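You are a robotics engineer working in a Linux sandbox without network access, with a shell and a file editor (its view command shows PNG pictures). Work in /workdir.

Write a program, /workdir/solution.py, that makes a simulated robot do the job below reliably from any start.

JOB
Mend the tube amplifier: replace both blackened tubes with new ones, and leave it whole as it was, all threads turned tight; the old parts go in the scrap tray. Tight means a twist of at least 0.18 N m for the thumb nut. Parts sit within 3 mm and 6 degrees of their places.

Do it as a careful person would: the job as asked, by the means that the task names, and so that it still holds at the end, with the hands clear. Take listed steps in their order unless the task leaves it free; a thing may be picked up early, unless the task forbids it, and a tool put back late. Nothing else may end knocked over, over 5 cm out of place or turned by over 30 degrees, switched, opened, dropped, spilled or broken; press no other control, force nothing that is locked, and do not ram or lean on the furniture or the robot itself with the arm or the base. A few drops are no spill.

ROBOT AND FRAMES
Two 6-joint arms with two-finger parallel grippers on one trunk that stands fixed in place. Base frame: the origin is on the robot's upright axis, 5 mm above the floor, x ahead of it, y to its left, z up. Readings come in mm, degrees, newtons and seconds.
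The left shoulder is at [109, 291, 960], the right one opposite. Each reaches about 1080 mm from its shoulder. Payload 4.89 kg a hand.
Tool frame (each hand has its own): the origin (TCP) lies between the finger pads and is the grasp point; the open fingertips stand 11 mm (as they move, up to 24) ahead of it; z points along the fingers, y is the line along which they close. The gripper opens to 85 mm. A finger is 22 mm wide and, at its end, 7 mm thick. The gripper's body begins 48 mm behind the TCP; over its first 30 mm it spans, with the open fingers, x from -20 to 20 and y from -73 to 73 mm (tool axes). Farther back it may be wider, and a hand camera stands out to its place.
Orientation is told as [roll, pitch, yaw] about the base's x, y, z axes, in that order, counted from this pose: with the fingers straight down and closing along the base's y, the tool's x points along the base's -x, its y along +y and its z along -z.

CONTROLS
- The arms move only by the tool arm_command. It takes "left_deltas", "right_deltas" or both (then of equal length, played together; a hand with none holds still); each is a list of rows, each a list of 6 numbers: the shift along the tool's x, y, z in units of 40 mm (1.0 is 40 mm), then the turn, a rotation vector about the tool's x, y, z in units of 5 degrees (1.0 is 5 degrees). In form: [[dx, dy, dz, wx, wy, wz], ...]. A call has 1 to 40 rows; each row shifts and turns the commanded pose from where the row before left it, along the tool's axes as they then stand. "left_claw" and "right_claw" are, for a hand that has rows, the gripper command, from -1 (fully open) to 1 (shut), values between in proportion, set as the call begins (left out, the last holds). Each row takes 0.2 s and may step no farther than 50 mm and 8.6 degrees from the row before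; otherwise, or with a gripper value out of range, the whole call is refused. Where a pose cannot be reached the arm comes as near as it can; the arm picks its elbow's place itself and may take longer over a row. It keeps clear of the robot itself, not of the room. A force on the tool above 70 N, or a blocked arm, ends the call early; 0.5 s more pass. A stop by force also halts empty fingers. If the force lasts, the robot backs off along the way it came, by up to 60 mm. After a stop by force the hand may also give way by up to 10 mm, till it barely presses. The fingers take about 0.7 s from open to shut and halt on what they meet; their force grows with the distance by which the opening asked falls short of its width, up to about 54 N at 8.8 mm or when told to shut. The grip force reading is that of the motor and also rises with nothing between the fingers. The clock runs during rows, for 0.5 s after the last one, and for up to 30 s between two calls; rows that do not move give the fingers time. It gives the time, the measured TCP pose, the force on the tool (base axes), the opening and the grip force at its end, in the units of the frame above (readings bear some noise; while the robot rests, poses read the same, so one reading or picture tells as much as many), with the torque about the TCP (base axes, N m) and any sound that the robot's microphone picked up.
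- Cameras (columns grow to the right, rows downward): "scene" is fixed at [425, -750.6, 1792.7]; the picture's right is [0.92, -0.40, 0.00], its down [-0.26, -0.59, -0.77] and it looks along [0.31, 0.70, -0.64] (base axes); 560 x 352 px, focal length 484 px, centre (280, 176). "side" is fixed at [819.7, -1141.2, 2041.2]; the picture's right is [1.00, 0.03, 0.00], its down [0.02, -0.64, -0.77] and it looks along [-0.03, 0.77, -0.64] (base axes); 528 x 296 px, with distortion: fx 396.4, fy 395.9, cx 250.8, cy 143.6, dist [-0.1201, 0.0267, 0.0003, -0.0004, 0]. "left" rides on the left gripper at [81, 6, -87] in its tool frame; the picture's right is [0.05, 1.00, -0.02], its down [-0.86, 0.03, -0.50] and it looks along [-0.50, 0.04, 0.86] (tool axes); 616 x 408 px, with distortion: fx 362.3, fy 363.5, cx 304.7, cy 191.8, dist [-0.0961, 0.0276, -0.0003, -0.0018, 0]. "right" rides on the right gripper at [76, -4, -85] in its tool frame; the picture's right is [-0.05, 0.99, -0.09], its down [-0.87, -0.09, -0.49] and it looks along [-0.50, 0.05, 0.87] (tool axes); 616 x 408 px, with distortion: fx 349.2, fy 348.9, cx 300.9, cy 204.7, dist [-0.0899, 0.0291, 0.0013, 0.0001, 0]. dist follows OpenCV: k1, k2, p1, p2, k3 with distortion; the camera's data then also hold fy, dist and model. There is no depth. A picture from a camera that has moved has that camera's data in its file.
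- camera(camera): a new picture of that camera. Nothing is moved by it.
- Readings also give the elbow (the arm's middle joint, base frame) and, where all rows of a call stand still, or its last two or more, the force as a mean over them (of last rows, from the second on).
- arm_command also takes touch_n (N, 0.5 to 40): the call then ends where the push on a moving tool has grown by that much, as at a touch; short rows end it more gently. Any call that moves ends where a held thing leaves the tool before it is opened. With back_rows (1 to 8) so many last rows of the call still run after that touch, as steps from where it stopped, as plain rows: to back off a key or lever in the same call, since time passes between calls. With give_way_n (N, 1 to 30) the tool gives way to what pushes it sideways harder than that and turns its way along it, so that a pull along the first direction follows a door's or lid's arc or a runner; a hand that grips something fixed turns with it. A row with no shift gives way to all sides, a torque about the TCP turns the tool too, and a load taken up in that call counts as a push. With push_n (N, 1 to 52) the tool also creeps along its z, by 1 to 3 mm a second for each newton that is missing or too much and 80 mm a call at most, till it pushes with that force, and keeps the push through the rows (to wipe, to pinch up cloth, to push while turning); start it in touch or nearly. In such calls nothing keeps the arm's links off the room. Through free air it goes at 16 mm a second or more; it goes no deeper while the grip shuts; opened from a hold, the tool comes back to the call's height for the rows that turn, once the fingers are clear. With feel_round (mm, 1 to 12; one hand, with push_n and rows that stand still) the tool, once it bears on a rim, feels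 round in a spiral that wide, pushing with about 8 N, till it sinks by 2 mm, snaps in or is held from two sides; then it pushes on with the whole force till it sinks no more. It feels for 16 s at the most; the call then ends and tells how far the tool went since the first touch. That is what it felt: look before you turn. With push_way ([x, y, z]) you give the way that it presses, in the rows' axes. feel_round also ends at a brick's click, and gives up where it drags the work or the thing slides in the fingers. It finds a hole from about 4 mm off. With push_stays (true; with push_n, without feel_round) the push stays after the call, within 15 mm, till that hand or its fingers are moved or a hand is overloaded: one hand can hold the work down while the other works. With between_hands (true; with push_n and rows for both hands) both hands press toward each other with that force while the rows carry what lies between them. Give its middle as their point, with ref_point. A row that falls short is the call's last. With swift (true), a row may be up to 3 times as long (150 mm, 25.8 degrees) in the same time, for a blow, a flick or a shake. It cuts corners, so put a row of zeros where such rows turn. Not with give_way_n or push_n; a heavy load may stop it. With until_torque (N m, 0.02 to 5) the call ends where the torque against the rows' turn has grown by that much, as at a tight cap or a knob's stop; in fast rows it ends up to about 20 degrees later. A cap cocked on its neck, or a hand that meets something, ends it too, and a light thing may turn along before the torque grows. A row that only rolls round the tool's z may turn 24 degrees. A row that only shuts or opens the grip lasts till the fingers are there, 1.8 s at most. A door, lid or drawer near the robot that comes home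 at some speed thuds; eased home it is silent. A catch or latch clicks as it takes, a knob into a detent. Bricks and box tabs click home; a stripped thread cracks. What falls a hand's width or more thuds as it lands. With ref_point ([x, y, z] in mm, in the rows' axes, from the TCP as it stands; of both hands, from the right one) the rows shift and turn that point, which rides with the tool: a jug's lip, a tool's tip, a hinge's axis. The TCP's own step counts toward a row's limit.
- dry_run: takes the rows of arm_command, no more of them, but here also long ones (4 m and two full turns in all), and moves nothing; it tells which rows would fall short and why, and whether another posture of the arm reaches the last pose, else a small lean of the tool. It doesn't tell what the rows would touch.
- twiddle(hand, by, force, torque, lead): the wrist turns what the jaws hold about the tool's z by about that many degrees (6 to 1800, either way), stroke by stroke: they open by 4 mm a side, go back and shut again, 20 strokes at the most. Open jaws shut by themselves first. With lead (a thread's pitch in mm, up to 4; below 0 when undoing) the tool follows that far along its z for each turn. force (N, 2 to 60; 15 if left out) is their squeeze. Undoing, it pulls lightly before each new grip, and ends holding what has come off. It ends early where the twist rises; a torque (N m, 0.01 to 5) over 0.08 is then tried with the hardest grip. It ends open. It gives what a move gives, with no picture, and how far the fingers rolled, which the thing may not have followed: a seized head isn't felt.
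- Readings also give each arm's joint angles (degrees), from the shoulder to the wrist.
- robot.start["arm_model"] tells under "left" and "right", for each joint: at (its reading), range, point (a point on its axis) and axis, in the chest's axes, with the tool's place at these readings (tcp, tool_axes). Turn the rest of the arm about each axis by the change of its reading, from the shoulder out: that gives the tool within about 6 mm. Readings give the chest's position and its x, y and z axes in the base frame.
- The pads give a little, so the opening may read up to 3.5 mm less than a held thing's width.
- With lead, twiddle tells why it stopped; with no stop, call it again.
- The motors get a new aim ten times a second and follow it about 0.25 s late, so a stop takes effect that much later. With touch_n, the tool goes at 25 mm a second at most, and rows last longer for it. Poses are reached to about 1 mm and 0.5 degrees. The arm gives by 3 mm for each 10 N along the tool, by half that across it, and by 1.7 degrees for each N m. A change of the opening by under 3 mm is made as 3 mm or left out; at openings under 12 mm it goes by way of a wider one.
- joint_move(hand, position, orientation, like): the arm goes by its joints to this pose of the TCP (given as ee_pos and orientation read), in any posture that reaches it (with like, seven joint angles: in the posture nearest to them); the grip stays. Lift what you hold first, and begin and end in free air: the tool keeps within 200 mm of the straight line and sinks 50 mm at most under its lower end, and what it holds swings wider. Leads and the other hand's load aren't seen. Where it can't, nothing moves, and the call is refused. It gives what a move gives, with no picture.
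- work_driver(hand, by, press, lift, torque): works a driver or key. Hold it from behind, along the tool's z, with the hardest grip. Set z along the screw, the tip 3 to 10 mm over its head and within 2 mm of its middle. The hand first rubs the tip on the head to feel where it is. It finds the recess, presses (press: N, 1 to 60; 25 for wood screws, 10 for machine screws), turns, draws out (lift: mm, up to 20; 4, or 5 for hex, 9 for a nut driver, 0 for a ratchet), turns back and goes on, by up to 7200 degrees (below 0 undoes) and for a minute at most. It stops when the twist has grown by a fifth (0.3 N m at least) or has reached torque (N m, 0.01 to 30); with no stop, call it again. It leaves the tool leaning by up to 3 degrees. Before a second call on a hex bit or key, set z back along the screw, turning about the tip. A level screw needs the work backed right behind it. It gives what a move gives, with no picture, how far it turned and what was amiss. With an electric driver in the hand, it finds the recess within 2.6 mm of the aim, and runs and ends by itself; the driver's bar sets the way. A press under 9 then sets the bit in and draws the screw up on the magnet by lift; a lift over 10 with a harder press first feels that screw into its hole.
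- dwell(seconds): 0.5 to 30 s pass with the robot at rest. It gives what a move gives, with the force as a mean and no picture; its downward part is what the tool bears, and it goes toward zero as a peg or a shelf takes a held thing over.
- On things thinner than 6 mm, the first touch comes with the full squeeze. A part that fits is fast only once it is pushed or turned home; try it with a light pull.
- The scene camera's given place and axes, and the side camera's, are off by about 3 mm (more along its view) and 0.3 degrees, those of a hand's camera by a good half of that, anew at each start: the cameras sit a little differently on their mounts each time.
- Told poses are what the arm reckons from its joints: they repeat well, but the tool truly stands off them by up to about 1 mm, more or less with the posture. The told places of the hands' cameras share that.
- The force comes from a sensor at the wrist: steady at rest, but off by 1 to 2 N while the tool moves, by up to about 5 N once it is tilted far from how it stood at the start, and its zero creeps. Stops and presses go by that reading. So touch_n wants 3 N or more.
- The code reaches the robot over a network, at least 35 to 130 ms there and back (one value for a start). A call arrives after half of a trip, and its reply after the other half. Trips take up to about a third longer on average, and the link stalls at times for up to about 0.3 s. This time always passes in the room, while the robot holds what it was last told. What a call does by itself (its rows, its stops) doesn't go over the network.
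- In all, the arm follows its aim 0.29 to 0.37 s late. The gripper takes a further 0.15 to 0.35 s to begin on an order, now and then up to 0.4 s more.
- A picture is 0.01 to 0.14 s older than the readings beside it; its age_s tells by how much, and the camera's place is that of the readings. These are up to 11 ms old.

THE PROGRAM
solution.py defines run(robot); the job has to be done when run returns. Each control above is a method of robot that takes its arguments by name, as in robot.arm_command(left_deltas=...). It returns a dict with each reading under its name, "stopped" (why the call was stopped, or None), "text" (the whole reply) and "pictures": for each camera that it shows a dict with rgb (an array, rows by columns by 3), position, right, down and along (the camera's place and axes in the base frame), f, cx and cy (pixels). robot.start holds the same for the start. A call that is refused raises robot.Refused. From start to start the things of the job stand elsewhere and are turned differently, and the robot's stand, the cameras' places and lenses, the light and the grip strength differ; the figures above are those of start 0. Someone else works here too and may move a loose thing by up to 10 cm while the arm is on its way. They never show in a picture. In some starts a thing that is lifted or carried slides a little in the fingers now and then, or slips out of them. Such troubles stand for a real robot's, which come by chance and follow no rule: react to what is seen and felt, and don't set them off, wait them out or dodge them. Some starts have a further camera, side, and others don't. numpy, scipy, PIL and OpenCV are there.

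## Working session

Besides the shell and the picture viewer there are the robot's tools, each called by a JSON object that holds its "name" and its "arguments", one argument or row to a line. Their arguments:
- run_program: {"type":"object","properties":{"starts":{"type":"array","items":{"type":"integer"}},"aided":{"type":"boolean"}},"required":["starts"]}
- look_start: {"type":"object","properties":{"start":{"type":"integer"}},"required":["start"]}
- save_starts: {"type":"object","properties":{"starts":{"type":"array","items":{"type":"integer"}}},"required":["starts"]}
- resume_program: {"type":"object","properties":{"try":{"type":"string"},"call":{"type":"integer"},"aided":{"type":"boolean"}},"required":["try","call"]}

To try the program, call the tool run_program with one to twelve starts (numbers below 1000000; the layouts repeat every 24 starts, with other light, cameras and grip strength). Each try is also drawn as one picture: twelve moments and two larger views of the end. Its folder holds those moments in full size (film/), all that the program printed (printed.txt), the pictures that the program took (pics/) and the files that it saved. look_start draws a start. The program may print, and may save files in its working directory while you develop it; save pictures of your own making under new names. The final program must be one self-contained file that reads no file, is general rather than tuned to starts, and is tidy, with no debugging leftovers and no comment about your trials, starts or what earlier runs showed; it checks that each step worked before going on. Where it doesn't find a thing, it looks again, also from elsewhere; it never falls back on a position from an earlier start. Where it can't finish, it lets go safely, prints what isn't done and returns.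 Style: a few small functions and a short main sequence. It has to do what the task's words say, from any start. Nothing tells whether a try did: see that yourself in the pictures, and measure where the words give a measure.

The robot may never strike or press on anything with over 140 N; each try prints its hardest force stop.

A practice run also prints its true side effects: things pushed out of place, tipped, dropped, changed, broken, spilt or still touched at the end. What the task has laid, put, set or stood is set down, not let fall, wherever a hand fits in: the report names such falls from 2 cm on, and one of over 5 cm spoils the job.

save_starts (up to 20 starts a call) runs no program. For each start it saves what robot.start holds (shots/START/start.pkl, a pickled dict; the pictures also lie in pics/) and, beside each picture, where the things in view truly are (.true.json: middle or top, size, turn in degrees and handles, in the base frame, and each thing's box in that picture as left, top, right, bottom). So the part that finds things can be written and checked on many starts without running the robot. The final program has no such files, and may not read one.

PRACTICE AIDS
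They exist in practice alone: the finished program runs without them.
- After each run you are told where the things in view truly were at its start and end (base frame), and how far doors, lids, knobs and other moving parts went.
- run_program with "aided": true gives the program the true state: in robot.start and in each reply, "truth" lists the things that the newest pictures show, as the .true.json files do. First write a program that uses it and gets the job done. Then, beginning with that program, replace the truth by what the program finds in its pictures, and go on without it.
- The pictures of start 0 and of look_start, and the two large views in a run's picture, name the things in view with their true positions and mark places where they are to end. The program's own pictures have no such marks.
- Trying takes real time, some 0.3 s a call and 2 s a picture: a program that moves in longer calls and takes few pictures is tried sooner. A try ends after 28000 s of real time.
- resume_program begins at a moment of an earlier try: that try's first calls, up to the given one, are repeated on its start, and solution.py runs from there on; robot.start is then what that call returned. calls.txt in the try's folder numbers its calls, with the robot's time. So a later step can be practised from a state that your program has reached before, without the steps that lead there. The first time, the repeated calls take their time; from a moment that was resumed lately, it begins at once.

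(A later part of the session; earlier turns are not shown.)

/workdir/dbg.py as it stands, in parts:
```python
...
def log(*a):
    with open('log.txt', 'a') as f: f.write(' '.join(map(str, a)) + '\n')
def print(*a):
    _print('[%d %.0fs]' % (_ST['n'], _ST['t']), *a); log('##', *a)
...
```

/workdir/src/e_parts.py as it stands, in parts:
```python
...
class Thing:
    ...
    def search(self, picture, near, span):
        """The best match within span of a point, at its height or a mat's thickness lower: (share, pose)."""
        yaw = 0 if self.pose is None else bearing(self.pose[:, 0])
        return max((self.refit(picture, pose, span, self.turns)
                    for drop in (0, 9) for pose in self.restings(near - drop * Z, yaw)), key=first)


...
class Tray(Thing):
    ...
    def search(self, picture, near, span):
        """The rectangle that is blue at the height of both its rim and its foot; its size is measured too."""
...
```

```bash
cd /workdir && cat src/f_bench.py src/z_main.py; cat build.py tw.py
```

```text
# ---------------------------------------------------------------- the bench

WORKPLACE = np.array([750.0, 100.0, 800.0])      # the middle of the region in which the amplifier's deck is sought
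MAP_SPAN, MAP_CELL = 750, 3
AROUND = ((70, 380), (-60, 300), (-100, -210), (50, -290), (160, -80), (170, 130), (170, -350), (-130, 40))


def spot_amplifier(pictures):
    """The rough pose of the chassis, from the dark silhouette of its cage and transformers: (merit, pose)."""
    cage = lattice((-27, 27), (-78, 78), (0, CAGE_TOP))
    bodies = [cage, *(lattice((7 * k, 53 * k), (97, 154), (0, 52)) for k in (-1, 1))]
    shades = [np.nan_to_num(darkness(picture.rgb), nan=-5) for picture in pictures]

    def merit(pose):
        return sum(contrast(*view, [at(pose, body) for body in bodies], 15) for view in zip(pictures, shades))

    places = np.vstack([spots(picture, WORKPLACE + 52 * Z, 750, 80, darkness, 5) for picture in pictures]) - 52 * Z
    starts = [sorted((level(*place, yaw) for yaw in range(0, 360, 20)), key=merit)[-3:] for place in places]
    return max((climb(merit, start, 16, 10) for start in sum(starts, [])), key=first, default=(0, None))


def find_nuts(picture, rough):
    """Points on the lines of sight to the two nuts on the cage."""
    nuts = np.array([[0, STUD_Y, 0], [0, -STUD_Y, 0]])
    face = np.vstack([circle(12.6, count=36), circle(3.2, count=12)])
    edges = np.vstack([rectangle(*Cage.SIZE[:2]) - 13 * Z, *(face + nut for nut in nuts)])
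    pose = max((sweep(picture, lambda eye: edges, rough @ shift(z=CAGE_TOP + height), 35, range(-8, 9))
                for height in range(-15, 42, 4)), key=first)[1]
    shares, poses = zip(*(Nut(1).refit(picture, pose @ shift(*nut), 3, give=(9, 9, 9, 0, 0, 0)) for nut in nuts))
    if min(shares) < 0.5:
        raise Trouble("the two thumb nuts are not seen")
    return np.array([at(pose) for pose in poses])


def bare_ground(picture, centre):
    """Which cells of the bench's map round centre a picture shows as plain, bright ground."""
    grid, rgb = picture.plan(centre, MAP_SPAN, MAP_CELL)
    slope = np.linalg.norm(np.gradient(blur(np.log(rgb + 20), 1.2), axis=(0, 1)), axis=(0, 3))
    plain = (slope < 0.055) & (rgb.max(axis=2) > 70) & (np.linalg.norm(grid - at(picture.pose), axis=2) < 560)
    return ndimage.binary_erosion(plain, iterations=2)


class Bench:
    """The two hands, and all that has been found on the bench."""

    def __init__(self, robot):
        self.robot, self.hands, self.tray = robot, [Hand(robot, side) for side in MIRROR], Tray(1.0)
        self.hand = self.hands[0]      # the one that is at work
        self.chassis, self.things, self.middle, self.bare = None, [], None, False

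    def point(self, *measures):
        """A point that is given by nominal measures in the chassis' frame."""
        return at(self.chassis.pose, np.multiply(measures, self.chassis.scale))

    def solids(self, but=None, floor=-25):
        ground = block(shift(*self.point(0, 0, MAT)), (-2000, -2000, -500), (2000, 2000, floor))
        bodies = [thing.solids() for thing in [self.chassis, *self.things] if thing is not but]
        return sum(bodies + [hand.solids(hand.pose, 0) for hand in self.hands if hand.bracing], [ground])

    def twins(self, thing):
        return [other for other in self.things if other is not thing and type(other) is type(thing)]

    def nearest_hand(self, point):
        return min(self.hands, key=lambda hand: np.linalg.norm(point - hand.base))

    def other(self, hand):
        return self.hands[hand is self.hands[0]]

    def rest(self, hand):
        pose = MIRROR[hand.side] @ REST @ MIRROR[hand.side]
        if hand.bracing:
            hand.rise(40, 5)
            hand.bracing = False
        if apart(hand.pose, pose) > 100:
            hand.travel(pose, self.solids(floor=30))

    def withdraw(self):
        self.rest(self.hand)
        self.rest(self.other(self.hand))

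    def travel(self, hand, goal, width=None):
        """Take a hand to a pose, with the other one out of the way unless it holds the chassis."""
        if not self.other(hand).bracing:
            self.rest(self.other(hand))
        self.hand = hand
        hand.travel(hand.eased(goal), self.solids(hand.part, floor=30), width)

    def view(self, target, distance, yaw):
        """A picture of a point from about this far off; yaw is counted from the front of the chassis."""
        hand = self.nearest_hand(target)
        for farther, swerve in product((0, 40, 90, 160), (0, -25, 25, -60, 60)):
            aim = at(hand.mount) + (distance + farther) * SIGHT
            pose = level(*target, bearing(self.chassis.pose[:, 0]) + yaw + swerve) @ FINGERS_DOWN @ shift(*-aim)
            pose = hand.eased(pose, aim)
            if reaches(hand.side, pose) and clearance(hand.balls(pose, OPEN), self.solids(floor=30)) > 30:
                self.travel(hand, pose, OPEN)
                return hand.look()
        raise Trouble("no camera can be brought to %s" % np.round(target))

    def find_amplifier(self, pictures):
        """Measure the closed amplifier: where it stands and how large it is."""
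        merit, rough = spot_amplifier(pictures)
        if merit < 0.8:
            raise Trouble("the amplifier is not seen")
        self.chassis, self.things = Chassis(1.0, rough), [Cage(1.2, rough @ shift(z=1.2 * CAGE_TOP))]
        views = [self.view(self.point(0, 0, CAGE_TOP), 220, yaw) for yaw in (-65, 0, 65)]
        left, right = (triangulate(views, sightings) for sightings in zip(*(find_nuts(view, rough) for view in views)))
        scale = np.hypot(*(left - right)[:2]) / (2 * STUD_Y)
        top = frame((left + right) / 2 - 13.3 * scale * Z, left - right, Z)
        top = fit(views, lambda eye: rectangle(*Cage.SIZE[:2]) * scale, top, (0, 0, 5, 0, 0, 0))[1]
        transformers = lattice((-35, -27, 27, 35), (115, 130, 145), [52]) * scale
        pose = min((top @ level(0, 0, -CAGE_TOP * scale, yaw) for yaw in (0, 180)),
                   key=lambda way: np.nanmean([view.colours(at(way, transformers)) for view in views]))
        self.chassis, self.things, self.middle = Chassis(scale, pose), [], at(pose, (MAT - 4) * scale * Z)

    def fitted(self, kind, y, height):
        """A part that sits on the chassis."""
        seat = shift(0, y * self.chassis.scale, height * self.chassis.scale)
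        part = kind(self.chassis.scale, self.chassis.pose @ seat, seat)
        part.fitted = True
        self.things.append(part)
        return part

    def measure_chassis(self):
        """See where the chassis stands now, with all that sits on it."""
        chassis, parts = self.chassis, [thing for thing in self.things if thing.fitted]
        chassis.cover = [solid for part in parts for solid in part.solids()]
        for yaws, span in (((-55, 55), 25), ((0, 70), 120), ((-70, 0), 120)):
            views = [self.view(self.point(0, 10, 70), 200 + span, yaw) for yaw in yaws]
            share, pose = max((fit(views, chassis.outline, chassis.refit(view, chassis.pose, span, chassis.turns)[1],
                                   chassis.give) for view in views), key=first)
            if share > chassis.least_share:
                for part in parts:
                    part.pose = pose @ inv(chassis.pose) @ part.pose
                chassis.pose = pose
                return
        raise Trouble("the chassis is not seen")

    def spot(self, thing, picture, near, span, levels=(MAT,)):
        """Search a picture for a thing on the ground or on the chassis: (share, pose).

        Other things of its shape, and what it was mistaken for, are left out.
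        """
        alike = [other.pose for other in self.things if other is not thing and other.SIZE == thing.SIZE]
        for pose in [*alike, *thing.decoys]:
            picture.blot(placed(pose, thing.balls + [0, 0, 0, 3]))
        found, solids = [(0.0, None)], self.solids(thing)
        for height in levels:
            share, pose = thing.search(picture, np.r_[near[:2], self.point(0, 0, height)[2]], span)
            outside = share and gaps(at(pose)[None], self.chassis.solids()[:2])[0] > -8
            if outside and (height == MAT or clearance(placed(pose, thing.balls), solids) < 15):
                found.append((share, pose))
        return max(found, key=first)

    def note(self, thing, share, pose):
        """Note where a thing is if enough of it was seen, and tell whether it was."""
        if share > thing.least_share:
            thing.pose = pose
            self.things += [thing] * (thing not in self.things)
            if thing.seat is not None:
                offset = inv(self.chassis.pose @ thing.seat) @ pose
                thing.fitted = np.hypot(*offset[:2, 3]) < 7 and offset[2, 3] > -12 and offset[2, 2] > 0.9
                thing.pose = self.chassis.pose @ thing.seat if thing.fitted else pose
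        return share > thing.least_share

    def look_round(self, needed, wanted=()):
        """Look round the chassis till the needed things are found, noting the wanted ones and the bare ground."""
        missing = [*needed, *wanted]
        for count, (yaw, (x, y)) in enumerate(product((0, -90, 90), AROUND)):
            centre = self.point(x, y, MAT)
            with suppress(Trouble):
                picture = self.view(centre, 400, yaw)
                self.bare |= bare_ground(picture, self.middle)
                missing = [thing for thing in missing if not self.note(thing, *self.spot(thing, picture, centre, 260))]
            if count >= 3 and not set(needed) & set(missing):
                return
        raise Trouble("the %s is not found" % missing[0].name)

    def locate(self, thing):
        """Find a thing again: near where it was, or else anywhere on the bench."""
        near, best = at(thing.pose), (0.0, None)
        for yaw in np.roll((0, -90, 90), thing.mishaps // 2):
            if best[0] < thing.least_share + 0.2:
                picture = self.view(near, 300, yaw)
                moved = self.spot(thing, picture, near, 140, thing.levels)
                best = max(best, moved, thing.examine(picture, 4), key=first)
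        if not self.note(thing, *best):
            self.look_round([thing])
        if isinstance(thing, Nut) and abs(thing.pose[2, 2]) < 0.7:
            edge_on = bearing((inv(self.chassis.pose) @ thing.pose)[:, 2]) % 180 - 90      # this shows the hub's side
            self.note(thing, *thing.examine(self.view(at(thing.pose), 220, edge_on), 8))

    def is_ground(self, point):
        """Whether bare ground has been seen close to a point."""
        cells = np.argwhere(self.bare) * MAP_CELL - MAP_SPAN + self.middle[:2]
        return (np.linalg.norm(cells - point[:2], axis=1) < 35).any()

    def free_places(self, part):
        """Poses in which a part lies on bare ground, well away from all else, the best first: (merit, pose)."""
        rooms, solids = ndimage.distance_transform_edt(self.bare) * MAP_CELL, self.solids(part, floor=-200)
        wish, places = self.point(*part.parking), []
        for cell in np.argwhere(rooms[::6, ::6] > 20) * 6:
            point = np.r_[cell * MAP_CELL - MAP_SPAN + self.middle[:2], wish[2]]
            for yaw in part.parked_yaws if np.linalg.norm(point - self.nearest_hand(point).base) < 1060 else ():
                pose = part.laid(point, bearing(self.chassis.pose[:, 0]) + yaw)
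                balls = placed(pose, part.balls)
                room = ndimage.map_coordinates(rooms, (cell + (balls[:, :2] - point[:2]) / MAP_CELL).T, order=0).min()
                gap = clearance(balls, solids) if room > 9 else 0
                if gap > 20:
                    merit = -35 / min(room, 40) - 100 / min(gap, part.size[2] + 30) + (abs(yaw) == 90) / 2
                    places.append((merit - np.linalg.norm(point - wish) / 60, pose))
        return sorted(places, key=first, reverse=True)

    def tray_places(self, tube):
        """Poses for a tube along a side of the tray, first those with least way left to settle: (merit, pose)."""
        twin, places = self.twins(tube)[0], []
        held = np.vstack([tube.balls, beads((0, -22, tube.GRIP), (0, 22, tube.GRIP), 13, 2)])
        for quarter, side, margin, tilt in product(range(4), (-1, 1), (36, 39, 43), (0, 12, 24)):
            aside = self.tray.size[1 - quarter % 2] / 2 - margin
            pose = (self.tray.pose @ level(0, 0, -27, 90 * quarter)
                    @ tube.laid(np.array([21, side * aside, 1]), 0) @ turn(Y, tilt))
            if clearance(placed(pose, tube.balls), self.tray.solids()) > 3:
                raised = [placed(shift(z=z) @ pose, held) for z in range(0, 30, 3)]
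                lift = 3 * sum(clearance(balls, Tube.solids(twin)) < 0 for balls in raised)
                crosswise = abs(pose[:2, 1] @ twin.pose[:2, 2])
                places.append(((aside - 2 * lift - 0.8 * tilt) / 6 - 15 * crosswise, pose))
        return sorted(places, key=first, reverse=True)

    def seats(self, part):
        return [(0, self.chassis.pose @ part.seat @ turn(Z, spin)) for spin in part.spins]

    def best_place(self, hand, part, hold, places):
        """The place, of those given best first, that a hand serves best with this hold: (merit, pose)."""
        solids, best = self.solids(part), (-np.inf, None)
        for merit, pose in places:
            merit -= places[0][0]
            if merit - 0.3 > best[0]:
                best = max(best, (merit + hand.comfort(pose @ hold, part.size[0] + 7, solids), pose), key=first)
        return best

    def plan(self, part, places, least=-np.inf):
        """The best way to bring a part to one of the places: (merit, hand, its pose as the hold sees it, hold, place).

        Holds whose merit is under least are left out. After mishaps the merits are shaken, so that others are tried.
        """
        solids, best, known = self.solids(part), (-np.inf,), {}
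        chance, main = np.random.default_rng(part.mishaps), self.nearest_hand(at(self.chassis.pose))
        takes = [(merit + hand.comfort(pose @ hold, part.opening, solids) - (hand is not main)
                  - 2 * max(0, part.mishaps - 1) * chance.random(), hand, pose, hold)
                 for hand, (merit, pose, hold) in product(self.hands, part.holds(part.pose)) if merit > least]
        for merit, hand, pose, hold in sorted(takes, key=first, reverse=True):
            if merit - 0.3 > best[0]:
                key = hand.side, hold.tobytes()
                if key not in known:
                    known[key] = self.best_place(hand, part, hold, places)
                best = max(best, (merit + known[key][0], hand, pose, hold, known[key][1]), key=first)
        return best

    def presses(self, hand, tube):
        """The best poses in which a hand's shut fingers press on the deck beside a tube: (merit, pose)."""
        solids, found = self.solids(floor=40), []
        for x, y in product((-32, -45, -56, 32), (0, -26, 26, -50)):
            point = self.point(x, tube.seat[1, 3] / tube.scale + y, 0)
            for swerve, tilt, roll in product((0, -20, 20), (0, 15, 30, 45, 55), (0, -150, 150)):
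                tip = level(*point + (1 + 11 * np.sin(np.radians(tilt))) * Z, bearing(point - hand.base) + swerve)
                pose = tip @ turn(Y, -tilt) @ turn(Z, roll) @ FINGERS_DOWN @ shift(z=-fingertip(0))
                if reaches(hand.side, pose):
                    found.append((hand.comfort(shift(z=4) @ pose, 0, solids) - np.hypot(x, y) / 8 - tilt / 30, pose))
        return sorted(found, key=first)[-40:]

    def pulls(self, hand, tube):
        """The best holds in which to pull a tube, leaning away from the other arm: (merit, its pose, hold)."""
        solids, found = self.solids(tube), []
        for spin, slant in product(tube.spins, (20, 30, 45)):
            pose, hold = tube.pose @ turn(Z, spin), tube.hold(slant, 32)
            lean = (pose @ hold)[:3, 2] @ unit(self.other(hand).base - at(pose))
            found.append((hand.comfort(pose @ hold, tube.opening, solids) + 3 * lean, pose, hold))
        return sorted(found, key=first, reverse=True)[:8]

    def plan_pull(self, tube):
        """How one hand pulls a tube while the other presses on the deck: (merit, hand, its pose, hold, press)."""
        hand = self.nearest_hand(at(tube.pose))
        helper, plans = self.other(hand), [(-np.inf, hand, None, None, None)]
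        presses = self.presses(helper, tube)
        for merit, pose, hold in self.pulls(hand, tube):
            body = hand.solids(pose @ hold, tube.opening)
            plans += [(merit + worth, hand, pose, hold, press) for worth, press in presses
                      if clearance(helper.balls(press, 0), body) > 6]
        return max(plans, key=first)

    def handy_places(self, part):
        """The free places from which the hand that serves the chassis can take a part in its best hold."""
        hand, solids, places = self.nearest_hand(at(self.chassis.pose)), self.solids(part), self.free_places(part)
        laid = part.laid(0 * Z, 0)
        _, pose, hold = max(part.holds(laid), key=first)
        return [(merit, place) for merit, place in places
                if hand.comfort(shift(z=-8) @ place @ inv(laid) @ pose @ hold @ shift(z=-15), OPEN, solids) > -1.5]


# ---------------------------------------------------------------- the job

def seek_amplifier(bench):
    """Find the amplifier in the first pictures, or else in more of them, taken from high over the bench."""
    pictures = [Picture(shot) for shot in bench.robot.start["pictures"].values()]
    for lookout in ((600, 300, 1200), (560, 600, 1250), (680, 220, 1250)):
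        with suppress(Trouble):
            return bench.find_amplifier(pictures)
        for hand in sorted(bench.hands, key=lambda each: each is not bench.hand):
            pose = MIRROR[hand.side] @ shift(*lookout) @ FINGERS_DOWN @ MIRROR[hand.side]
            hand.follow(hand.route(pose, (70, 0)))
            pictures.append(hand.look())
    bench.find_amplifier(pictures[-6:])


def survey(bench):
    """Find all the things of the job, and list the job's steps as (action, part)."""
    seek_amplifier(bench)
    scale = bench.chassis.scale
    covers = [bench.fitted(Nut, y, CAGE_TOP + Nut.SIZE[2]) for y in (STUD_Y, -STUD_Y)]
    covers += [bench.fitted(Cage, 0, CAGE_TOP), bench.fitted(Bar, 0, BAR_TOP)]
    old = [bench.fitted(OldTube, y, SOCKET_TOP + Tube.BASE) for y in (-SOCKET_Y, SOCKET_Y)]
    new = [NewTube(scale), NewTube(scale)]
    bench.look_round([bench.tray, *new], [Stand(scale)])
    for tube in new:
        bench.locate(tube)
    new.sort(key=lambda tube: tube.low)
    new[0].seat, new[1].seat = old[1].seat, old[0].seat
    return ([(park, part) for part in covers] + [(action, tube) for tube in old for action in (unplug, scrap)]
            + [(mount, part) for part in new + covers[::-1]])


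def park(bench, part):
    bring(bench, part, bench.free_places)
    return part.pose[2, 2] > 0.9 and not part.fitted


def unplug(bench, tube):
    """If the other hand can hold the chassis down, pull a tube out and stand it back in its socket loosely."""
    bench.measure_chassis()
    merit, hand, pose, hold, press = bench.plan_pull(tube)
    if tube.fitted and merit > -np.inf:
        helper = bench.other(hand)
        helper.grip(0)
        bench.travel(helper, shift(z=30) @ press)
        helper.brace(press)
        bench.travel(hand, hover(pose @ hold), tube.opening)
        grasp(bench, hand, tube, pose, hold)
        tube.pull(hand, 26, 2)
        tube.enter(hand, pose @ hand.hold)
        release(hand)
        tube.pose = bench.chassis.pose @ tube.seat
        bench.withdraw()
    return True


def scrap(bench, tube):
    for twin in bench.twins(tube):
        if not twin.fitted:
            bench.locate(twin)
    bench.measure_chassis()
    bring(bench, tube, bench.tray_places)
    bench.locate(bench.tray)
    return bench.tray.contains(tube)


def mount(bench, part):
    bench.measure_chassis()
    bring(bench, part, bench.seats)
    return part.fitted


def work(bench, action, part):
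    """Do a step till it has worked, putting things right after a mishap."""
    mishap, part.mishaps = False, 0
    for tries in range(12):
        part.tries = tries
        try:
            if mishap:
                recover(bench)
                bench.withdraw()
                mishap = False
            if action(bench, part):
                return
        except Trouble as trouble:
            print("Trying anew, as", trouble)
            mishap, part.mishaps = True, part.mishaps + 1
    raise Trouble("the %s cannot be brought to its place" % part.name)


def run(robot):
    bench, steps = Bench(robot), []
    try:
        steps = survey(bench)
        while steps:
            work(bench, *steps[0])
            del steps[0]
        print("The amplifier is mended.")
    except Trouble as trouble:
        undone = ", ".join("%s the %s" % (action.__name__, part.name) for action, part in steps)
        print("Giving up, as %s. Not done: %s." % (trouble, undone or "the whole job"))
        with suppress(Trouble):
            recover(bench)
    if bench.chassis and not bench.hand.part:
        with suppress(Trouble):
            bench.withdraw()
#!/usr/bin/env python3
# build.py            -> clean solution.py
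# build.py dbg [stop] [run_dir step] -> with debug tail (resume state embedded)
import sys,glob,base64,zlib,re
src=''.join(open(f).read() for f in sorted(glob.glob('/workdir/src/*.py')))
a=sys.argv[1:]
if a:
    stop=int(a[1]) if len(a)>1 else 99; st=''
    if len(a)>2:
        st=base64.b64encode(zlib.compress(open(f'/workdir/runs/{a[2]}/state_{a[3]}.pkl','rb').read())).decode()
        print([l for l in open(f'/workdir/runs/{a[2]}/log.txt') if l.startswith(f'==== STEP {a[3]} ')])
    src+=open('/workdir/dbg.py').read()+f'_STOP={stop}\n_STATE={st!r}\n'
    if len(a)>4: src+=open(a[4]).read()
open('/workdir/solution.py','w').write(src); compile(src,'s','exec'); print(len(src.split('\n')),'lines',len(src))
import re,sys,glob,numpy as np
for f in sorted(glob.glob(f'/workdir/runs/{sys.argv[1]}*/log.txt')):
    o=[];cur=None;g=0
    for l in open(f):
        if 'STEP' in l and 'mount thumb' in l: cur=[]; o.append(cur)
        if 'tighten/spin' in l and 'regrip' not in l:
            if not cur or isinstance(cur[-1],str) or len(cur[-1])==5: cur.append([])
            cur[-1].append(int(100*float(re.search(r' T \[.*?, .*?, (.*?)\]',l)[1]))); g=re.search(r' g (\d+)',l)[1]
        elif 'fasten/spin' in l: cur.append('s' if 'stopped' in l else 'f')
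    print(f.split('/')[-2][4:],'g'+g,' || '.join(''.join(s if isinstance(s,str) else ' %d '%np.median(s) for s in c[:-1])+str(c[-1]) for c in o if c).replace(',','').replace('  ',' '))
```

```bash
cd /workdir && ./build.py dbg && cp -r src src_53 && python3 -c "import solution"
```

```text
1783 lines 87218
```

{"name": "run_program", "arguments": {
  "starts": [160,163,157,143,153,168,169,170],
  "aided": true
}}

```text
start 160: the program ran to its end; ended at 1310 s after 614 calls; force stops 0; side effects: none; picture: runs/053_start160/film.png
truly, at the start (base frame, mm): tube cage middle [848.0, 155.0, 864.0], turned -93.0 degrees; red-based tube middle [875.0, 1.0, 774.0], turned 143.0 degrees; red-based tube middle [878.0, -95.0, 774.0], turned -115.0 degrees; thumb nut middle [851.0, 216.0, 924.0], turned -93.0 degrees; thumb nut middle [844.0, 93.0, 924.0], turned -93.0 degrees; blackened tube middle [849.0, 181.0, 856.0], turned -93.0 degrees; blackened tube middle [846.0, 128.0, 856.0], turned -93.0 degrees; scrap tray top [722.0, -39.0, 762.0], turned 51.0 degrees
truly, at the end (base frame, mm): tube cage middle [848.0, 154.0, 864.0], turned -94.0 degrees; red-based tube middle [849.0, 181.0, 856.0], turned 92.0 degrees; red-based tube middle [845.0, 128.0, 856.0], turned -72.0 degrees; thumb nut middle [851.0, 216.0, 924.0], turned -153.0 degrees; thumb nut middle [843.0, 93.0, 924.0], turned -120.0 degrees; blackened tube middle [738.0, -19.0, 778.0], turned 60.0 degrees; blackened tube middle [706.0, -62.0, 778.0], turned -120.0 degrees; scrap tray top [723.0, -39.0, 762.0], turned 51.0 degrees; teal band t-shirt middle [680.0, -430.0, 781.0], its own corners (two of the hem, then the upper outer ends) [[601.0, -419.0, 751.0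], [674.0, -425.0, 751.0], [709.0, -537.0, 751.0], [641.0, -344.0, 751.0]], the middle of its top edge [757.0, -469.0, 755.0], 20% lying open
[402 922s] Trying anew, as the fingers have missed the retainer bar
[613 1306s] done to step 13

start 163: the program ran to its end; ended at 1252 s after 644 calls; force stops 0; side effects: none; picture: runs/053_start163/film.png
truly, at the start (base frame, mm): tube cage middle [739.0, 363.0, 842.0], turned -63.0 degrees; red-based tube middle [926.0, 262.0, 747.0], turned 102.0 degrees; red-based tube middle [835.0, -3.0, 748.0], turned -101.0 degrees; thumb nut middle [712.0, 415.0, 900.0], turned -63.0 degrees; thumb nut middle [766.0, 310.0, 901.0], turned 152.0 degrees; blackened tube middle [727.0, 385.0, 835.0], turned -63.0 degrees; blackened tube middle [750.0, 340.0, 835.0], turned -63.0 degrees; scrap tray top [733.0, 154.0, 746.0], turned 25.0 degrees; scrap tray middle [733.0, 154.0, 757.0], turned 25.0 degrees
truly, at the end (base frame, mm): tube retainer middle [738.0, 363.0, 883.0], turned -63.0 degrees; tube cage middle [738.0, 364.0, 842.0], turned -64.0 degrees; red-based tube middle [751.0, 340.0, 835.0], turned -105.0 degrees; red-based tube middle [727.0, 386.0, 835.0], turned 54.0 degrees; thumb nut middle [712.0, 415.0, 900.0], turned -16.0 degrees; thumb nut middle [766.0, 310.0, 900.0], turned -63.0 degrees; blackened tube middle [756.0, 164.0, 760.0], turned 34.0 degrees; blackened tube middle [709.0, 143.0, 760.0], turned -145.0 degrees; scrap tray top [734.0, 154.0, 746.0], turned 25.0 degrees; amplifier chassis middle [716.0, 394.0, 823.0], turned -63.0 degrees
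[643 1249s] done to step 13

start 157: the program ran to its end; ended at 1395 s after 721 calls; force stops 0; side effects: none; picture: runs/053_start157/film.png
truly, at the start (base frame, mm): tube cage middle [887.0, 158.0, 840.0], turned -93.0 degrees; red-based tube middle [832.0, 33.0, 756.0], turned -167.0 degrees; red-based tube middle [949.0, -63.0, 756.0], turned 125.0 degrees; thumb nut middle [890.0, 216.0, 896.0], turned 72.0 degrees; thumb nut middle [884.0, 100.0, 896.0], turned -93.0 degrees; blackened tube middle [888.0, 183.0, 832.0], turned -93.0 degrees; blackened tube middle [886.0, 133.0, 832.0], turned -93.0 degrees; scrap tray top [796.0, -72.0, 745.0], turned -170.0 degrees; scrap tray middle [796.0, -72.0, 757.0], turned -170.0 degrees
truly, at the end (base frame, mm): tube retainer middle [892.0, 158.0, 880.0], turned -94.0 degrees; tube cage middle [891.0, 156.0, 840.0], turned -95.0 degrees; red-based tube middle [893.0, 182.0, 832.0], turned -154.0 degrees; red-based tube middle [890.0, 132.0, 832.0], turned -147.0 degrees; thumb nut middle [895.0, 215.0, 896.0], turned -82.0 degrees; thumb nut middle [888.0, 100.0, 896.0], turned 158.0 degrees; blackened tube middle [767.0, -71.0, 760.0], turned 7.0 degrees; blackened tube middle [822.0, -62.0, 760.0], turned -157.0 degrees; scrap tray top [797.0, -71.0, 745.0], turned -169.0 degrees
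[720 1391s] done to step 13

start 143: the program ran to its end; ended at 1228 s after 635 calls; force stops 0; side effects: none; picture: runs/053_start143/film.png
truly, at the start (base frame, mm): tube cage middle [794.0, 223.0, 840.0], turned -93.0 degrees; red-based tube middle [981.0, 77.0, 746.0], turned -149.0 degrees; red-based tube middle [905.0, -34.0, 746.0], turned -3.0 degrees; thumb nut middle [797.0, 281.0, 898.0], turned -28.0 degrees; thumb nut middle [791.0, 164.0, 897.0], turned -93.0 degrees; blackened tube middle [795.0, 248.0, 833.0], turned -93.0 degrees; blackened tube middle [793.0, 197.0, 833.0], turned -93.0 degrees; scrap tray top [700.0, 49.0, 744.0], turned 175.0 degrees
truly, at the end (base frame, mm): tube retainer middle [795.0, 221.0, 881.0], turned -94.0 degrees; tube cage middle [795.0, 222.0, 840.0], turned -94.0 degrees; red-based tube middle [794.0, 195.0, 833.0], turned -134.0 degrees; red-based tube middle [797.0, 246.0, 833.0], turned -119.0 degrees; thumb nut middle [799.0, 279.0, 897.0], turned -117.0 degrees; thumb nut middle [792.0, 162.0, 897.0], turned 133.0 degrees; blackened tube middle [723.0, 46.0, 759.0], turned 161.0 degrees; blackened tube middle [676.0, 49.0, 758.0], turned -176.0 degrees; scrap tray top [701.0, 49.0, 744.0], turned 175.0 degrees
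[634 1225s] done to step 13

start 153: the program ran to its end; ended at 1327 s after 654 calls; force stops 0; side effects: none; picture: runs/053_start153/film.png
truly, at the start (base frame, mm): tube cage middle [768.0, 252.0, 845.0], turned -88.0 degrees; red-based tube middle [888.0, 48.0, 756.0], turned 21.0 degrees; red-based tube middle [804.0, -37.0, 755.0], turned -159.0 degrees; thumb nut middle [766.0, 312.0, 905.0], turned -110.0 degrees; thumb nut middle [771.0, 191.0, 904.0], turned -88.0 degrees; blackened tube middle [767.0, 278.0, 837.0], turned -88.0 degrees; blackened tube middle [769.0, 225.0, 837.0], turned -88.0 degrees; scrap tray top [711.0, 26.0, 745.0], turned 161.0 degrees
truly, at the end (base frame, mm): tube cage middle [769.0, 251.0, 845.0], turned -89.0 degrees; red-based tube middle [768.0, 278.0, 837.0], turned 91.0 degrees; red-based tube middle [770.0, 225.0, 837.0], turned -90.0 degrees; thumb nut middle [767.0, 312.0, 904.0], turned 18.0 degrees; thumb nut middle [771.0, 191.0, 904.0], turned -45.0 degrees; blackened tube middle [736.0, 16.0, 760.0], turned 164.0 degrees; blackened tube middle [696.0, 28.0, 760.0], turned -29.0 degrees; scrap tray top [712.0, 25.0, 745.0], turned 162.0 degrees
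[653 1324s] done to step 13

start 168: the program ran to its end; ended at 1184 s after 607 calls; force stops 0; side effects: none; picture: runs/053_start168/film.png
truly, at the start (base frame, mm): tube cage middle [843.0, 258.0, 846.0], turned -73.0 degrees; red-based tube middle [838.0, 67.0, 787.0], turned -53.0 degrees; red-based tube middle [931.0, -25.0, 758.0], turned -101.0 degrees; thumb nut middle [826.0, 316.0, 905.0], turned -73.0 degrees; thumb nut middle [860.0, 200.0, 906.0], turned -165.0 degrees; blackened tube middle [836.0, 283.0, 839.0], turned -73.0 degrees; blackened tube middle [851.0, 233.0, 839.0], turned -73.0 degrees; scrap tray top [743.0, 63.0, 748.0], turned 93.0 degrees
truly, at the end (base frame, mm): tube cage middle [844.0, 258.0, 846.0], turned -74.0 degrees; red-based tube middle [836.0, 284.0, 839.0], turned 33.0 degrees; red-based tube middle [851.0, 233.0, 839.0], turned -97.0 degrees; thumb nut middle [827.0, 316.0, 905.0], turned 19.0 degrees; thumb nut middle [861.0, 201.0, 905.0], turned -27.0 degrees; blackened tube middle [743.0, 92.0, 763.0], turned 96.0 degrees; blackened tube middle [745.0, 45.0, 763.0], turned 97.0 degrees; scrap tray top [744.0, 63.0, 748.0], turned 93.0 degrees
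[606 1181s] done to step 13

start 169: the program ran to its end; ended at 1252 s after 611 calls; force stops 0; side effects: none; picture: runs/053_start169/film.png
truly, at the start (base frame, mm): tube cage middle [771.0, 392.0, 846.0], turned -102.0 degrees; red-based tube middle [891.0, 345.0, 761.0], turned -103.0 degrees; red-based tube middle [883.0, 6.0, 753.0], turned -74.0 degrees; thumb nut middle [784.0, 449.0, 905.0], turned -57.0 degrees; thumb nut middle [758.0, 335.0, 905.0], turned -27.0 degrees; blackened tube middle [776.0, 417.0, 839.0], turned -102.0 degrees; blackened tube middle [765.0, 367.0, 839.0], turned -102.0 degrees; scrap tray top [713.0, 212.0, 750.0], turned -103.0 degrees
truly, at the end (base frame, mm): tube retainer middle [769.0, 393.0, 887.0], turned -103.0 degrees; tube cage middle [770.0, 393.0, 846.0], turned -104.0 degrees; red-based tube middle [764.0, 367.0, 839.0], turned -101.0 degrees; red-based tube middle [775.0, 417.0, 839.0], turned 88.0 degrees; thumb nut middle [783.0, 449.0, 903.0], turned -118.0 degrees; thumb nut middle [757.0, 335.0, 904.0], turned -152.0 degrees; blackened tube middle [705.0, 184.0, 765.0], turned 86.0 degrees; blackened tube middle [716.0, 237.0, 765.0], turned -87.0 degrees; scrap tray top [711.0, 212.0, 750.0], turned -103.0 degrees
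[610 1249s] done to step 13

start 170: the program ran to its end; ended at 1117 s after 556 calls; force stops 0; side effects: none; picture: runs/053_start170/film.png
truly, at the start (base frame, mm): tube cage middle [855.0, 86.0, 844.0], turned -113.0 degrees; red-based tube middle [1019.0, -95.0, 752.0], turned 171.0 degrees; red-based tube middle [924.0, -143.0, 760.0], turned 83.0 degrees; thumb nut middle [878.0, 139.0, 901.0], turned -162.0 degrees; thumb nut middle [832.0, 33.0, 901.0], turned -112.0 degrees; blackened tube middle [865.0, 109.0, 837.0], turned -113.0 degrees; blackened tube middle [845.0, 63.0, 837.0], turned -113.0 degrees; scrap tray top [767.0, -170.0, 749.0], turned -126.0 degrees; scrap tray middle [767.0, -170.0, 760.0], turned -126.0 degrees; teal band t-shirt middle [736.0, -511.0, 769.0], its own corners (two of the hem, then the upper outer ends) [[657.0, -502.0, 739.0], [730.0, -506.0, 738.0], [767.0, -617.0, 738.0], [696.0, -426.0, 738.0]], the middle of its top edge [815.0, -548.0, 742.0], 20% lying open
truly, at the end (base frame, mm): tube cage middle [857.0, 85.0, 844.0], turned -114.0 degrees; red-based tube middle [847.0, 63.0, 837.0], turned 30.0 degrees; red-based tube middle [867.0, 109.0, 837.0], turned 39.0 degrees; thumb nut middle [880.0, 139.0, 901.0], turned 177.0 degrees; thumb nut middle [834.0, 33.0, 901.0], turned -150.0 degrees; blackened tube middle [752.0, -188.0, 764.0], turned -117.0 degrees; blackened tube middle [784.0, -146.0, 764.0], turned 45.0 degrees; scrap tray top [768.0, -170.0, 749.0], turned -126.0 degrees
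[555 1113s] done to step 13
```

```bash
cd /workdir && cat > tw.py <<'E'
import re,sys,glob,numpy as np
for f in sorted(glob.glob(f'/workdir/runs/{sys.argv[1]}*/log.txt')):
    o=[];cur=None;g=0
    for l in open(f):
        if 'STEP' in l and 'mount thumb' in l: cur=[]; o.append(cur)
        if 'tighten/regrip' in l and 'spin' in l: cur.append([])
        elif 'tighten/spin' in l:
            cur[-1].append(int(100*float(re.search(r' T \[.*?, .*?, (.*?)\]',l)[1]))); g=re.search(r' g (\d+)',l)[1]
        elif 'fasten/spin' in l: cur.append('s' if 'stopped' in l else 'f')
    print(f.split('/')[-2][4:],'g'+g)
    for c in o: print('   ',''.join(s if isinstance(s,str) else str(s) for s in c).replace(',',''))
E
python3 tw.py 053; ls runs/053_start160
```

```text
start143 g53
    ffffs[0 1 1 1 1 0 2 2 2 1]s[0 2 2 2 1 2 1 1 1 1]s[26 11 7 8 11 12 10 14 11 14][12 13 15 13 16 19 23 15 15 25][20 11 16 19 18 30 30 20 33 26][32 30 28 39 41 44 37 38 38 36]
    ffffs[0 1 2 1 0 1 0 1 1 1]s[2 3 2 3 2 2 2 2 3 1]s[2 1 0 1 1 4 3 4 6 3]s[7 8 10 12 11 14 13 4 18 19][12 8 22 20 22 12 26 28 28 36][27 32 37 37 41 42 38 24 47 47]
start153 g33
    fffffs[2 4 5 4 4 3 5 4 2 4]s[4 4 3 3 4 4 3 3 3 6]s[3 3 3 3 4 5 2 2 2 3]s[14 27 25 33 41 49 50]
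    fffffs[1 3 2 4 3 2 1 3 2 4]s[2 2 1 3 1 2 2 3 0 2]s[2 2 1 2 3 3 2 1 1 2]s[2 3 2 2 1 2 2 3 2 3]s[1 0 1 2 1 2 2 2 3 2]s[6 35 42 46 56]
start157 g47
    fffs[2 0 0 1 1 1 1 1 2 1]s[1 1 1 0 1 1 2 1 2 2]s[1 2 1 2 2 1 1 1 0 2]s[1 0 3 0 1 3 2 1 1 2]s[4 6 10 22 26 34 41 38 27 43][52 61]
    fffffs[-1 1 -1 1 2 0 1 1 1 1]s[0 1 2 0 2 1 1 4 5 6]s[1 2 1 1 1 0 2 3 6 8]s[0 1 1 1 2 2 2 3 4 10]s[0 1 1 0 4 6 6 8 11 13]s[5 10 11 14 13 15 16 17 22 22][23 19 27 28 28 32 37 30 32 40][28 28 19 20 46 52]
start160 g48
    ffffs[27 28 41 48 52]
    ffffs[-2 0 -1 2 0 1 -2 -1 0 0]s[-13 13 27 27 28 33 40 39 37 41][57 37 55]
start163 g34
    fffffs[0 0 1 0 0 0 0 0 1 0]s[0 1 1 0 0 1 0 1 1 0]s[0 0 0 -1 0 1 0 1 6 12]s[9 9 1 -3 10 11 14 14 16 17][22 23 27 27 22 32 26 27 40 32][39 38 45 49]
    fffffs[0 0 0 1 1 0 1 -1 0 0]f[-1 0 0 1 0 0 1 0 0 1]s[19 4 4 8 9 11 11 14 12 5][-3 12 8 24 21 24 31 26 28 28][37 34 35 43 44]
start168 g28
    fffffs[3 3 3 2 3 2 4 4 3 3]s[3 2 3 2 3 3 2 3 3 3]s[3 2 3 3 4 3 3 3 4 3]s[24 33 36 48 48]
    fffffs[2 2 4 4 3 5 12 16 19 14][3 2 3 2 4 4 3 3 5 6]s[3 2 3 2 3 2 3 3 3 3]s[3 3 4 4 4 4 4 9 14 2]s[23 24 36 45 51]
start169 g31
    fffffs[4 2 4 3 3 2 3 3 4 5]s[2 4 3 1 1 4 6 12 19 7][3 2 3 4 4 4 2 4 3 6]s[3 3 3 3 4 6 6 6 6 12]s[4 6 5 5 6 9 28 51 45]
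    ffffffs[2 2 2 1 2 2 1 2 2 2]s[3 1 2 1 2 2 2 3 2 2]s[10 11 26 17 40 31 50 47]
start170 g42
    ffffs[7 11 15 24 31 13 14 14 16 19][19 21 20 20 15 0 7 6 25 27][27 26 35 31 40 33 44 38 44]
    ffffs[10 12 14 12 20 16 22 24 23 23][23 28 28 26 18 18 7 -1 5 31][36 32 40 39 40 38 43 42 36 40]
calls.txt
film
film.png
log.txt
look_003.pkl
look_005.pkl
look_007.pkl
look_009.pkl
look_011.pkl
look_014.pkl
look_016.pkl
look_018.pkl
look_020.pkl
look_023.pkl
look_061.pkl
look_067.pkl
look_069.pkl
look_108.pkl
look_114.pkl
look_116.pkl
look_125.pkl
look_131.pkl
look_133.pkl
look_142.pkl
look_148.pkl
look_150.pkl
look_152.pkl
look_176.pkl
look_178.pkl
look_181.pkl
look_191.pkl
look_197.pkl
look_199.pkl
look_202.pkl
look_204.pkl
look_232.pkl
look_235.pkl
look_237.pkl
look_239.pkl
look_249.pkl
look_255.pkl
look_258.pkl
look_261.pkl
look_263.pkl
look_266.pkl
look_275.pkl
look_281.pkl
look_284.pkl
look_286.pkl
look_288.pkl
look_297.pkl
look_315.pkl
look_317.pkl
look_320.pkl
look_329.pkl
look_335.pkl
look_338.pkl
look_340.pkl
look_343.pkl
look_350.pkl
look_394.pkl
look_396.pkl
look_398.pkl
look_407.pkl
look_409.pkl
look_411.pkl
look_413.pkl
look_415.pkl
look_423.pkl
look_429.pkl
look_431.pkl
look_433.pkl
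look_435.pkl
look_444.pkl
look_454.pkl
look_456.pkl
look_458.pkl
look_460.pkl
look_466.pkl
look_476.pkl
look_478.pkl
look_480.pkl
look_482.pkl
look_491.pkl
look_534.pkl
look_536.pkl
look_538.pkl
look_545.pkl
pics
printed.txt
solution.py
state_0.pkl
state_1.pkl
state_10.pkl
state_11.pkl
state_12.pkl
state_13.pkl
state_14.pkl
state_2.pkl
state_3.pkl
state_4.pkl
state_5.pkl
state_6.pkl
state_7.pkl
state_8.pkl
state_9.pkl
truth.pkl
```

```bash
cd /workdir && cat dbg.py | head -80; python3 - <<'E'
import pickle
t=pickle.load(open('runs/053_start169/truth.pkl','rb'))
print(type(t),len(t))
k=list(t)[-1] if isinstance(t,dict) else -1
print(k,t[k])
E
```

```text
# ================================================================ DEBUG TAIL
import pickle, io, sys, base64, zlib, traceback, time as _time
np.set_printoptions(precision=1, suppress=True, linewidth=200)
_G = globals(); _LOG = []; _print = print; _ST = {'n': 0, 't': 0.0}
def log(*a):
    with open('log.txt', 'a') as f: f.write(' '.join(map(str, a)) + '\n')
def print(*a):
    _print('[%d %.0fs]' % (_ST['n'], _ST['t']), *a); log('##', *a)
def _stack():
    f, o = sys._getframe(2), []
    while f and f.f_code.co_name != 'run':
        if f.f_code.co_name not in ('play', 'follow', 'w', '<listcomp>', '<genexpr>', '<lambda>', 'bring', 'call'): o.append(f.f_code.co_name)
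        f = f.f_back
    return '/'.join(o[:4][::-1])
class Proxy:
    def __init__(s, r): s.r = r; s.start = r.start; s.Refused = r.Refused; s.truth = {}
    def __getattr__(s, name):
        def call(**k):
            _ST['n'] += 1; n = _ST['n']; r = getattr(s.r, name)(**k); _ST['t'] = r.get('time_s', _ST['t'])
            if name == 'camera':
                log(n, _stack(), 'camera', k['camera']); s.truth[n] = r.get('truth'); pickle.dump(s.truth, open('truth.pkl', 'wb')); return r
            sides = [h for h in ('left', 'right') if h + '_deltas' in k or k.get('hand') == h]
            o = {a: (round(b, 2) if isinstance(b, float) else b) for a, b in k.items() if 'deltas' not in a and a not in ('push_way', 'hand') and 'claw' not in a}
            for h in sides:
                rows = np.array(k.get(h + '_deltas', [[0] * 6])); w = '' if h + '_claw' not in k else 'W%.1f' % ((1 - k[h + '_claw']) * 42.5)
                log(n, '%.1f' % _ST['t'], _stack(), h[0], len(rows), w, o or '', '->', np.array(r[h + '_ee_pos']), np.array(r[h + '_orientation']),
                    'F', np.array(r[h + '_wrist_force']), 'T', r[h + '_wrist_torque'], 'w', r[h + '_width'], 'g', r[h + '_grip_force'],
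                    (r['stopped'] or '')[:200], r.get('heard') or '')
            if name != 'arm_command' or 'feel_round' in k: log('   TEXT', ' | '.join(l for l in r['text'].split('\n') if not l.startswith(('left_', 'right_', 'chest', 'time')))[:500])
            return r
        return call
class _P(pickle.Pickler):
    def persistent_id(s, o):
        if isinstance(o, Proxy): return '@robot'
        if (isinstance(o, type) or callable(o)) and _G.get(getattr(o, '__name__', '')) is o and getattr(o, '__module__', '') == __name__: return o.__name__
def _save(name, o):
    with open(name, 'wb') as f: _P(f).dump(o)
def _wrap(owner, name, show):
    f = owner[name] if isinstance(owner, dict) else getattr(owner, name)
    def w(*a, **k):
        t = _time.process_time(); r = f(*a, **k)
        try: s = show(r, *a)
        except Exception as e: s = repr(e)
        if s is not None: log('   ', name, s, 'cpu%.1f' % (_time.process_time() - t))
        return r
    owner.__setitem__(name, w) if isinstance(owner, dict) else setattr(owner, name, w)
def _p(p): return None if p is None else '%s y%.1f z%s' % (at(p), bearing(p[:, 0]), np.array2string(p[:3, 2], precision=2))
_wrap(Thing, 'refit', lambda r, t, *a: '%s %.2f %s' % (t.name, r[0], _p(r[1])) if 'search' not in _stack() else None)
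_wrap(Bench, 'spot', lambda r, b, t, *a: '%s %.2f %s' % (t.name, r[0], _p(r[1])) if r[0] > .3 else None)
_wrap(Bench, 'measure_chassis', lambda r, b, *a: _p(b.chassis.pose))
_wrap(Bench, 'find_amplifier', lambda r, b, *a: '%.3f %s' % (b.chassis.scale, _p(b.chassis.pose)))
_wrap(Bench, 'plan', lambda r, b, t, *a: '%s %s' % (t.name, r[1:] and '%.1f %s slant %.0f take %s put %s at %s' % (r[0], r[1].side, np.degrees(np.arccos(min(1, -r[3][2, 2]))), posture_of(r[1].side, r[2] @ r[3])[3:], posture_of(r[1].side, r[4] @ r[3])[3:], _p(r[4]))))
_wrap(Bench, 'plan_pull', lambda r, b, t: '%.1f' % r[0])
_wrap(_G, 'check_hold', lambda r, h, *a: '%s %.2f part in tool %s' % (r, max(_ST['fits'][-6:]), _p(inv(h.hold))))
_ST['fits'] = []
_wrap(_G, 'fit', lambda r, *a: _ST['fits'].append(r[0]))
_wrap(_G, 'take', lambda r, b, h, *a: 'part in tool %s' % _p(inv(h.hold)))
def _looked(r, h, *a):
    _save('look_%03d.pkl' % _ST['n'], dict(side=h.side, pose=h.pose, mount=h.mount, width=h.width, hold=h.hold, part=h.part, chassis=_ST['bench'].chassis, things=_ST['bench'].things))
_wrap(Hand, 'look', _looked)
def run(robot):
    robot = Proxy(robot)
    try:
        if _STATE:
            class U(pickle.Unpickler):
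                def persistent_load(s, i): return robot if i == '@robot' else _G[i]
            bench, steps, k0, _ST['n'] = U(io.BytesIO(zlib.decompress(base64.b64decode(_STATE)))).load(); _ST['bench'] = bench
        else:
            bench = _ST['bench'] = Bench(robot); steps = survey(bench); k0 = 0
        k = k0 - 1
        for k, (action, part) in list(enumerate(steps))[k0:_STOP]:
            _save('state_%d.pkl' % k, (bench, steps, k, _ST['n']))
            log('==== STEP', k, action.__name__, part.name, 'call', _ST['n'], 't', _ST['t'])
            work(bench, action, part)
        _save('state_%d.pkl' % (k + 1), (bench, steps, k + 1, _ST['n']))
        print('done to step', k)
        for hand in bench.hands: bench.rest(hand)
    except Exception:
<class 'dict'> 70
525 [{'name': 'tube retainer', 'centre': [770.0, 393.0, 887.0], 'size': [136.0, 21.0, 9.0], 'yaw': -103.0, 'tilt': 0, 'foot_top_z': [882.0, 892.0]}, {'name': 'tube cage', 'centre': [770.0, 392.0, 846.0], 'size': [153.0, 53.0, 102.0], 'yaw': -104.0, 'tilt': 0, 'foot_top_z': [795.0, 897.0]}, {'name': 'red-based tube', 'centre': [764.0, 367.0, 839.0], 'size': [30.0, 30.0, 85.0], 'yaw': -101.0, 'tilt': 0, 'foot_top_z': [796.0, 881.0]}, {'name': 'red-based tube', 'centre': [775.0, 417.0, 839.0], 'size': [30.0, 30.0, 85.0], 'yaw': 88.0, 'tilt': 0, 'foot_top_z': [796.0, 881.0]}, {'name': 'thumb nut', 'centre': [784.0, 450.0, 934.0], 'size': [25.0, 25.0, 12.0], 'yaw': -132.0, 'tilt': 0, 'foot_top_z': [928.0, 940.0]}, {'name': 'thumb nut', 'centre': [757.0, 335.0, 904.0], 'size': [25.0, 25.0, 12.0], 'yaw': -152.0, 'tilt': 0, 'foot_top_z': [898.0, 910.0]}, {'name': 'blackened tube', 'centre': [705.0, 184.0, 765.0], 'size': [30.0, 30.0, 85.0], 'yaw': 86.0, 'tilt': 91, 'foot_top_z': [747.0, 783.0]}, {'name': 'blackened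 tube', 'centre': [716.0, 237.0, 765.0], 'size': [30.0, 30.0, 85.0], 'yaw': -87.0, 'tilt': 91, 'foot_top_z': [747.0, 782.0]}, {'name': 'scrap tray', 'top': [711.0, 212.0, 750.0], 'size': [125.0, 98.0], 'yaw': -103.0}, {'name': 'amplifier chassis', 'centre': [773.0, 430.0, 827.0], 'size': [245.0, 143.0, 161.0], 'yaw': -103.0, 'tilt': 0, 'foot_top_z': [746.0, 907.0]}, {'name': 'repair board', 'centre': [764.0, 422.0, 749.0], 'size': [623.0, 264.0, 22.0], 'yaw': -88.0, 'tilt': 0, 'foot_top_z': [738.0, 759.0]}, {'name': 'scrap tray', 'centre': [711.0, 212.0, 761.0], 'size': [136.0, 108.0, 30.0], 'yaw': -103.0, 'tilt': 0, 'foot_top_z': [746.0, 776.0]}, {'name': 'amplifier leaflet', 'centre': [1184.0, 471.0, 870.0], 'size': [420.0, 193.0, 265.0], 'yaw': -76.0, 'tilt': 0, 'foot_top_z': [738.0, 1003.0]}]
```

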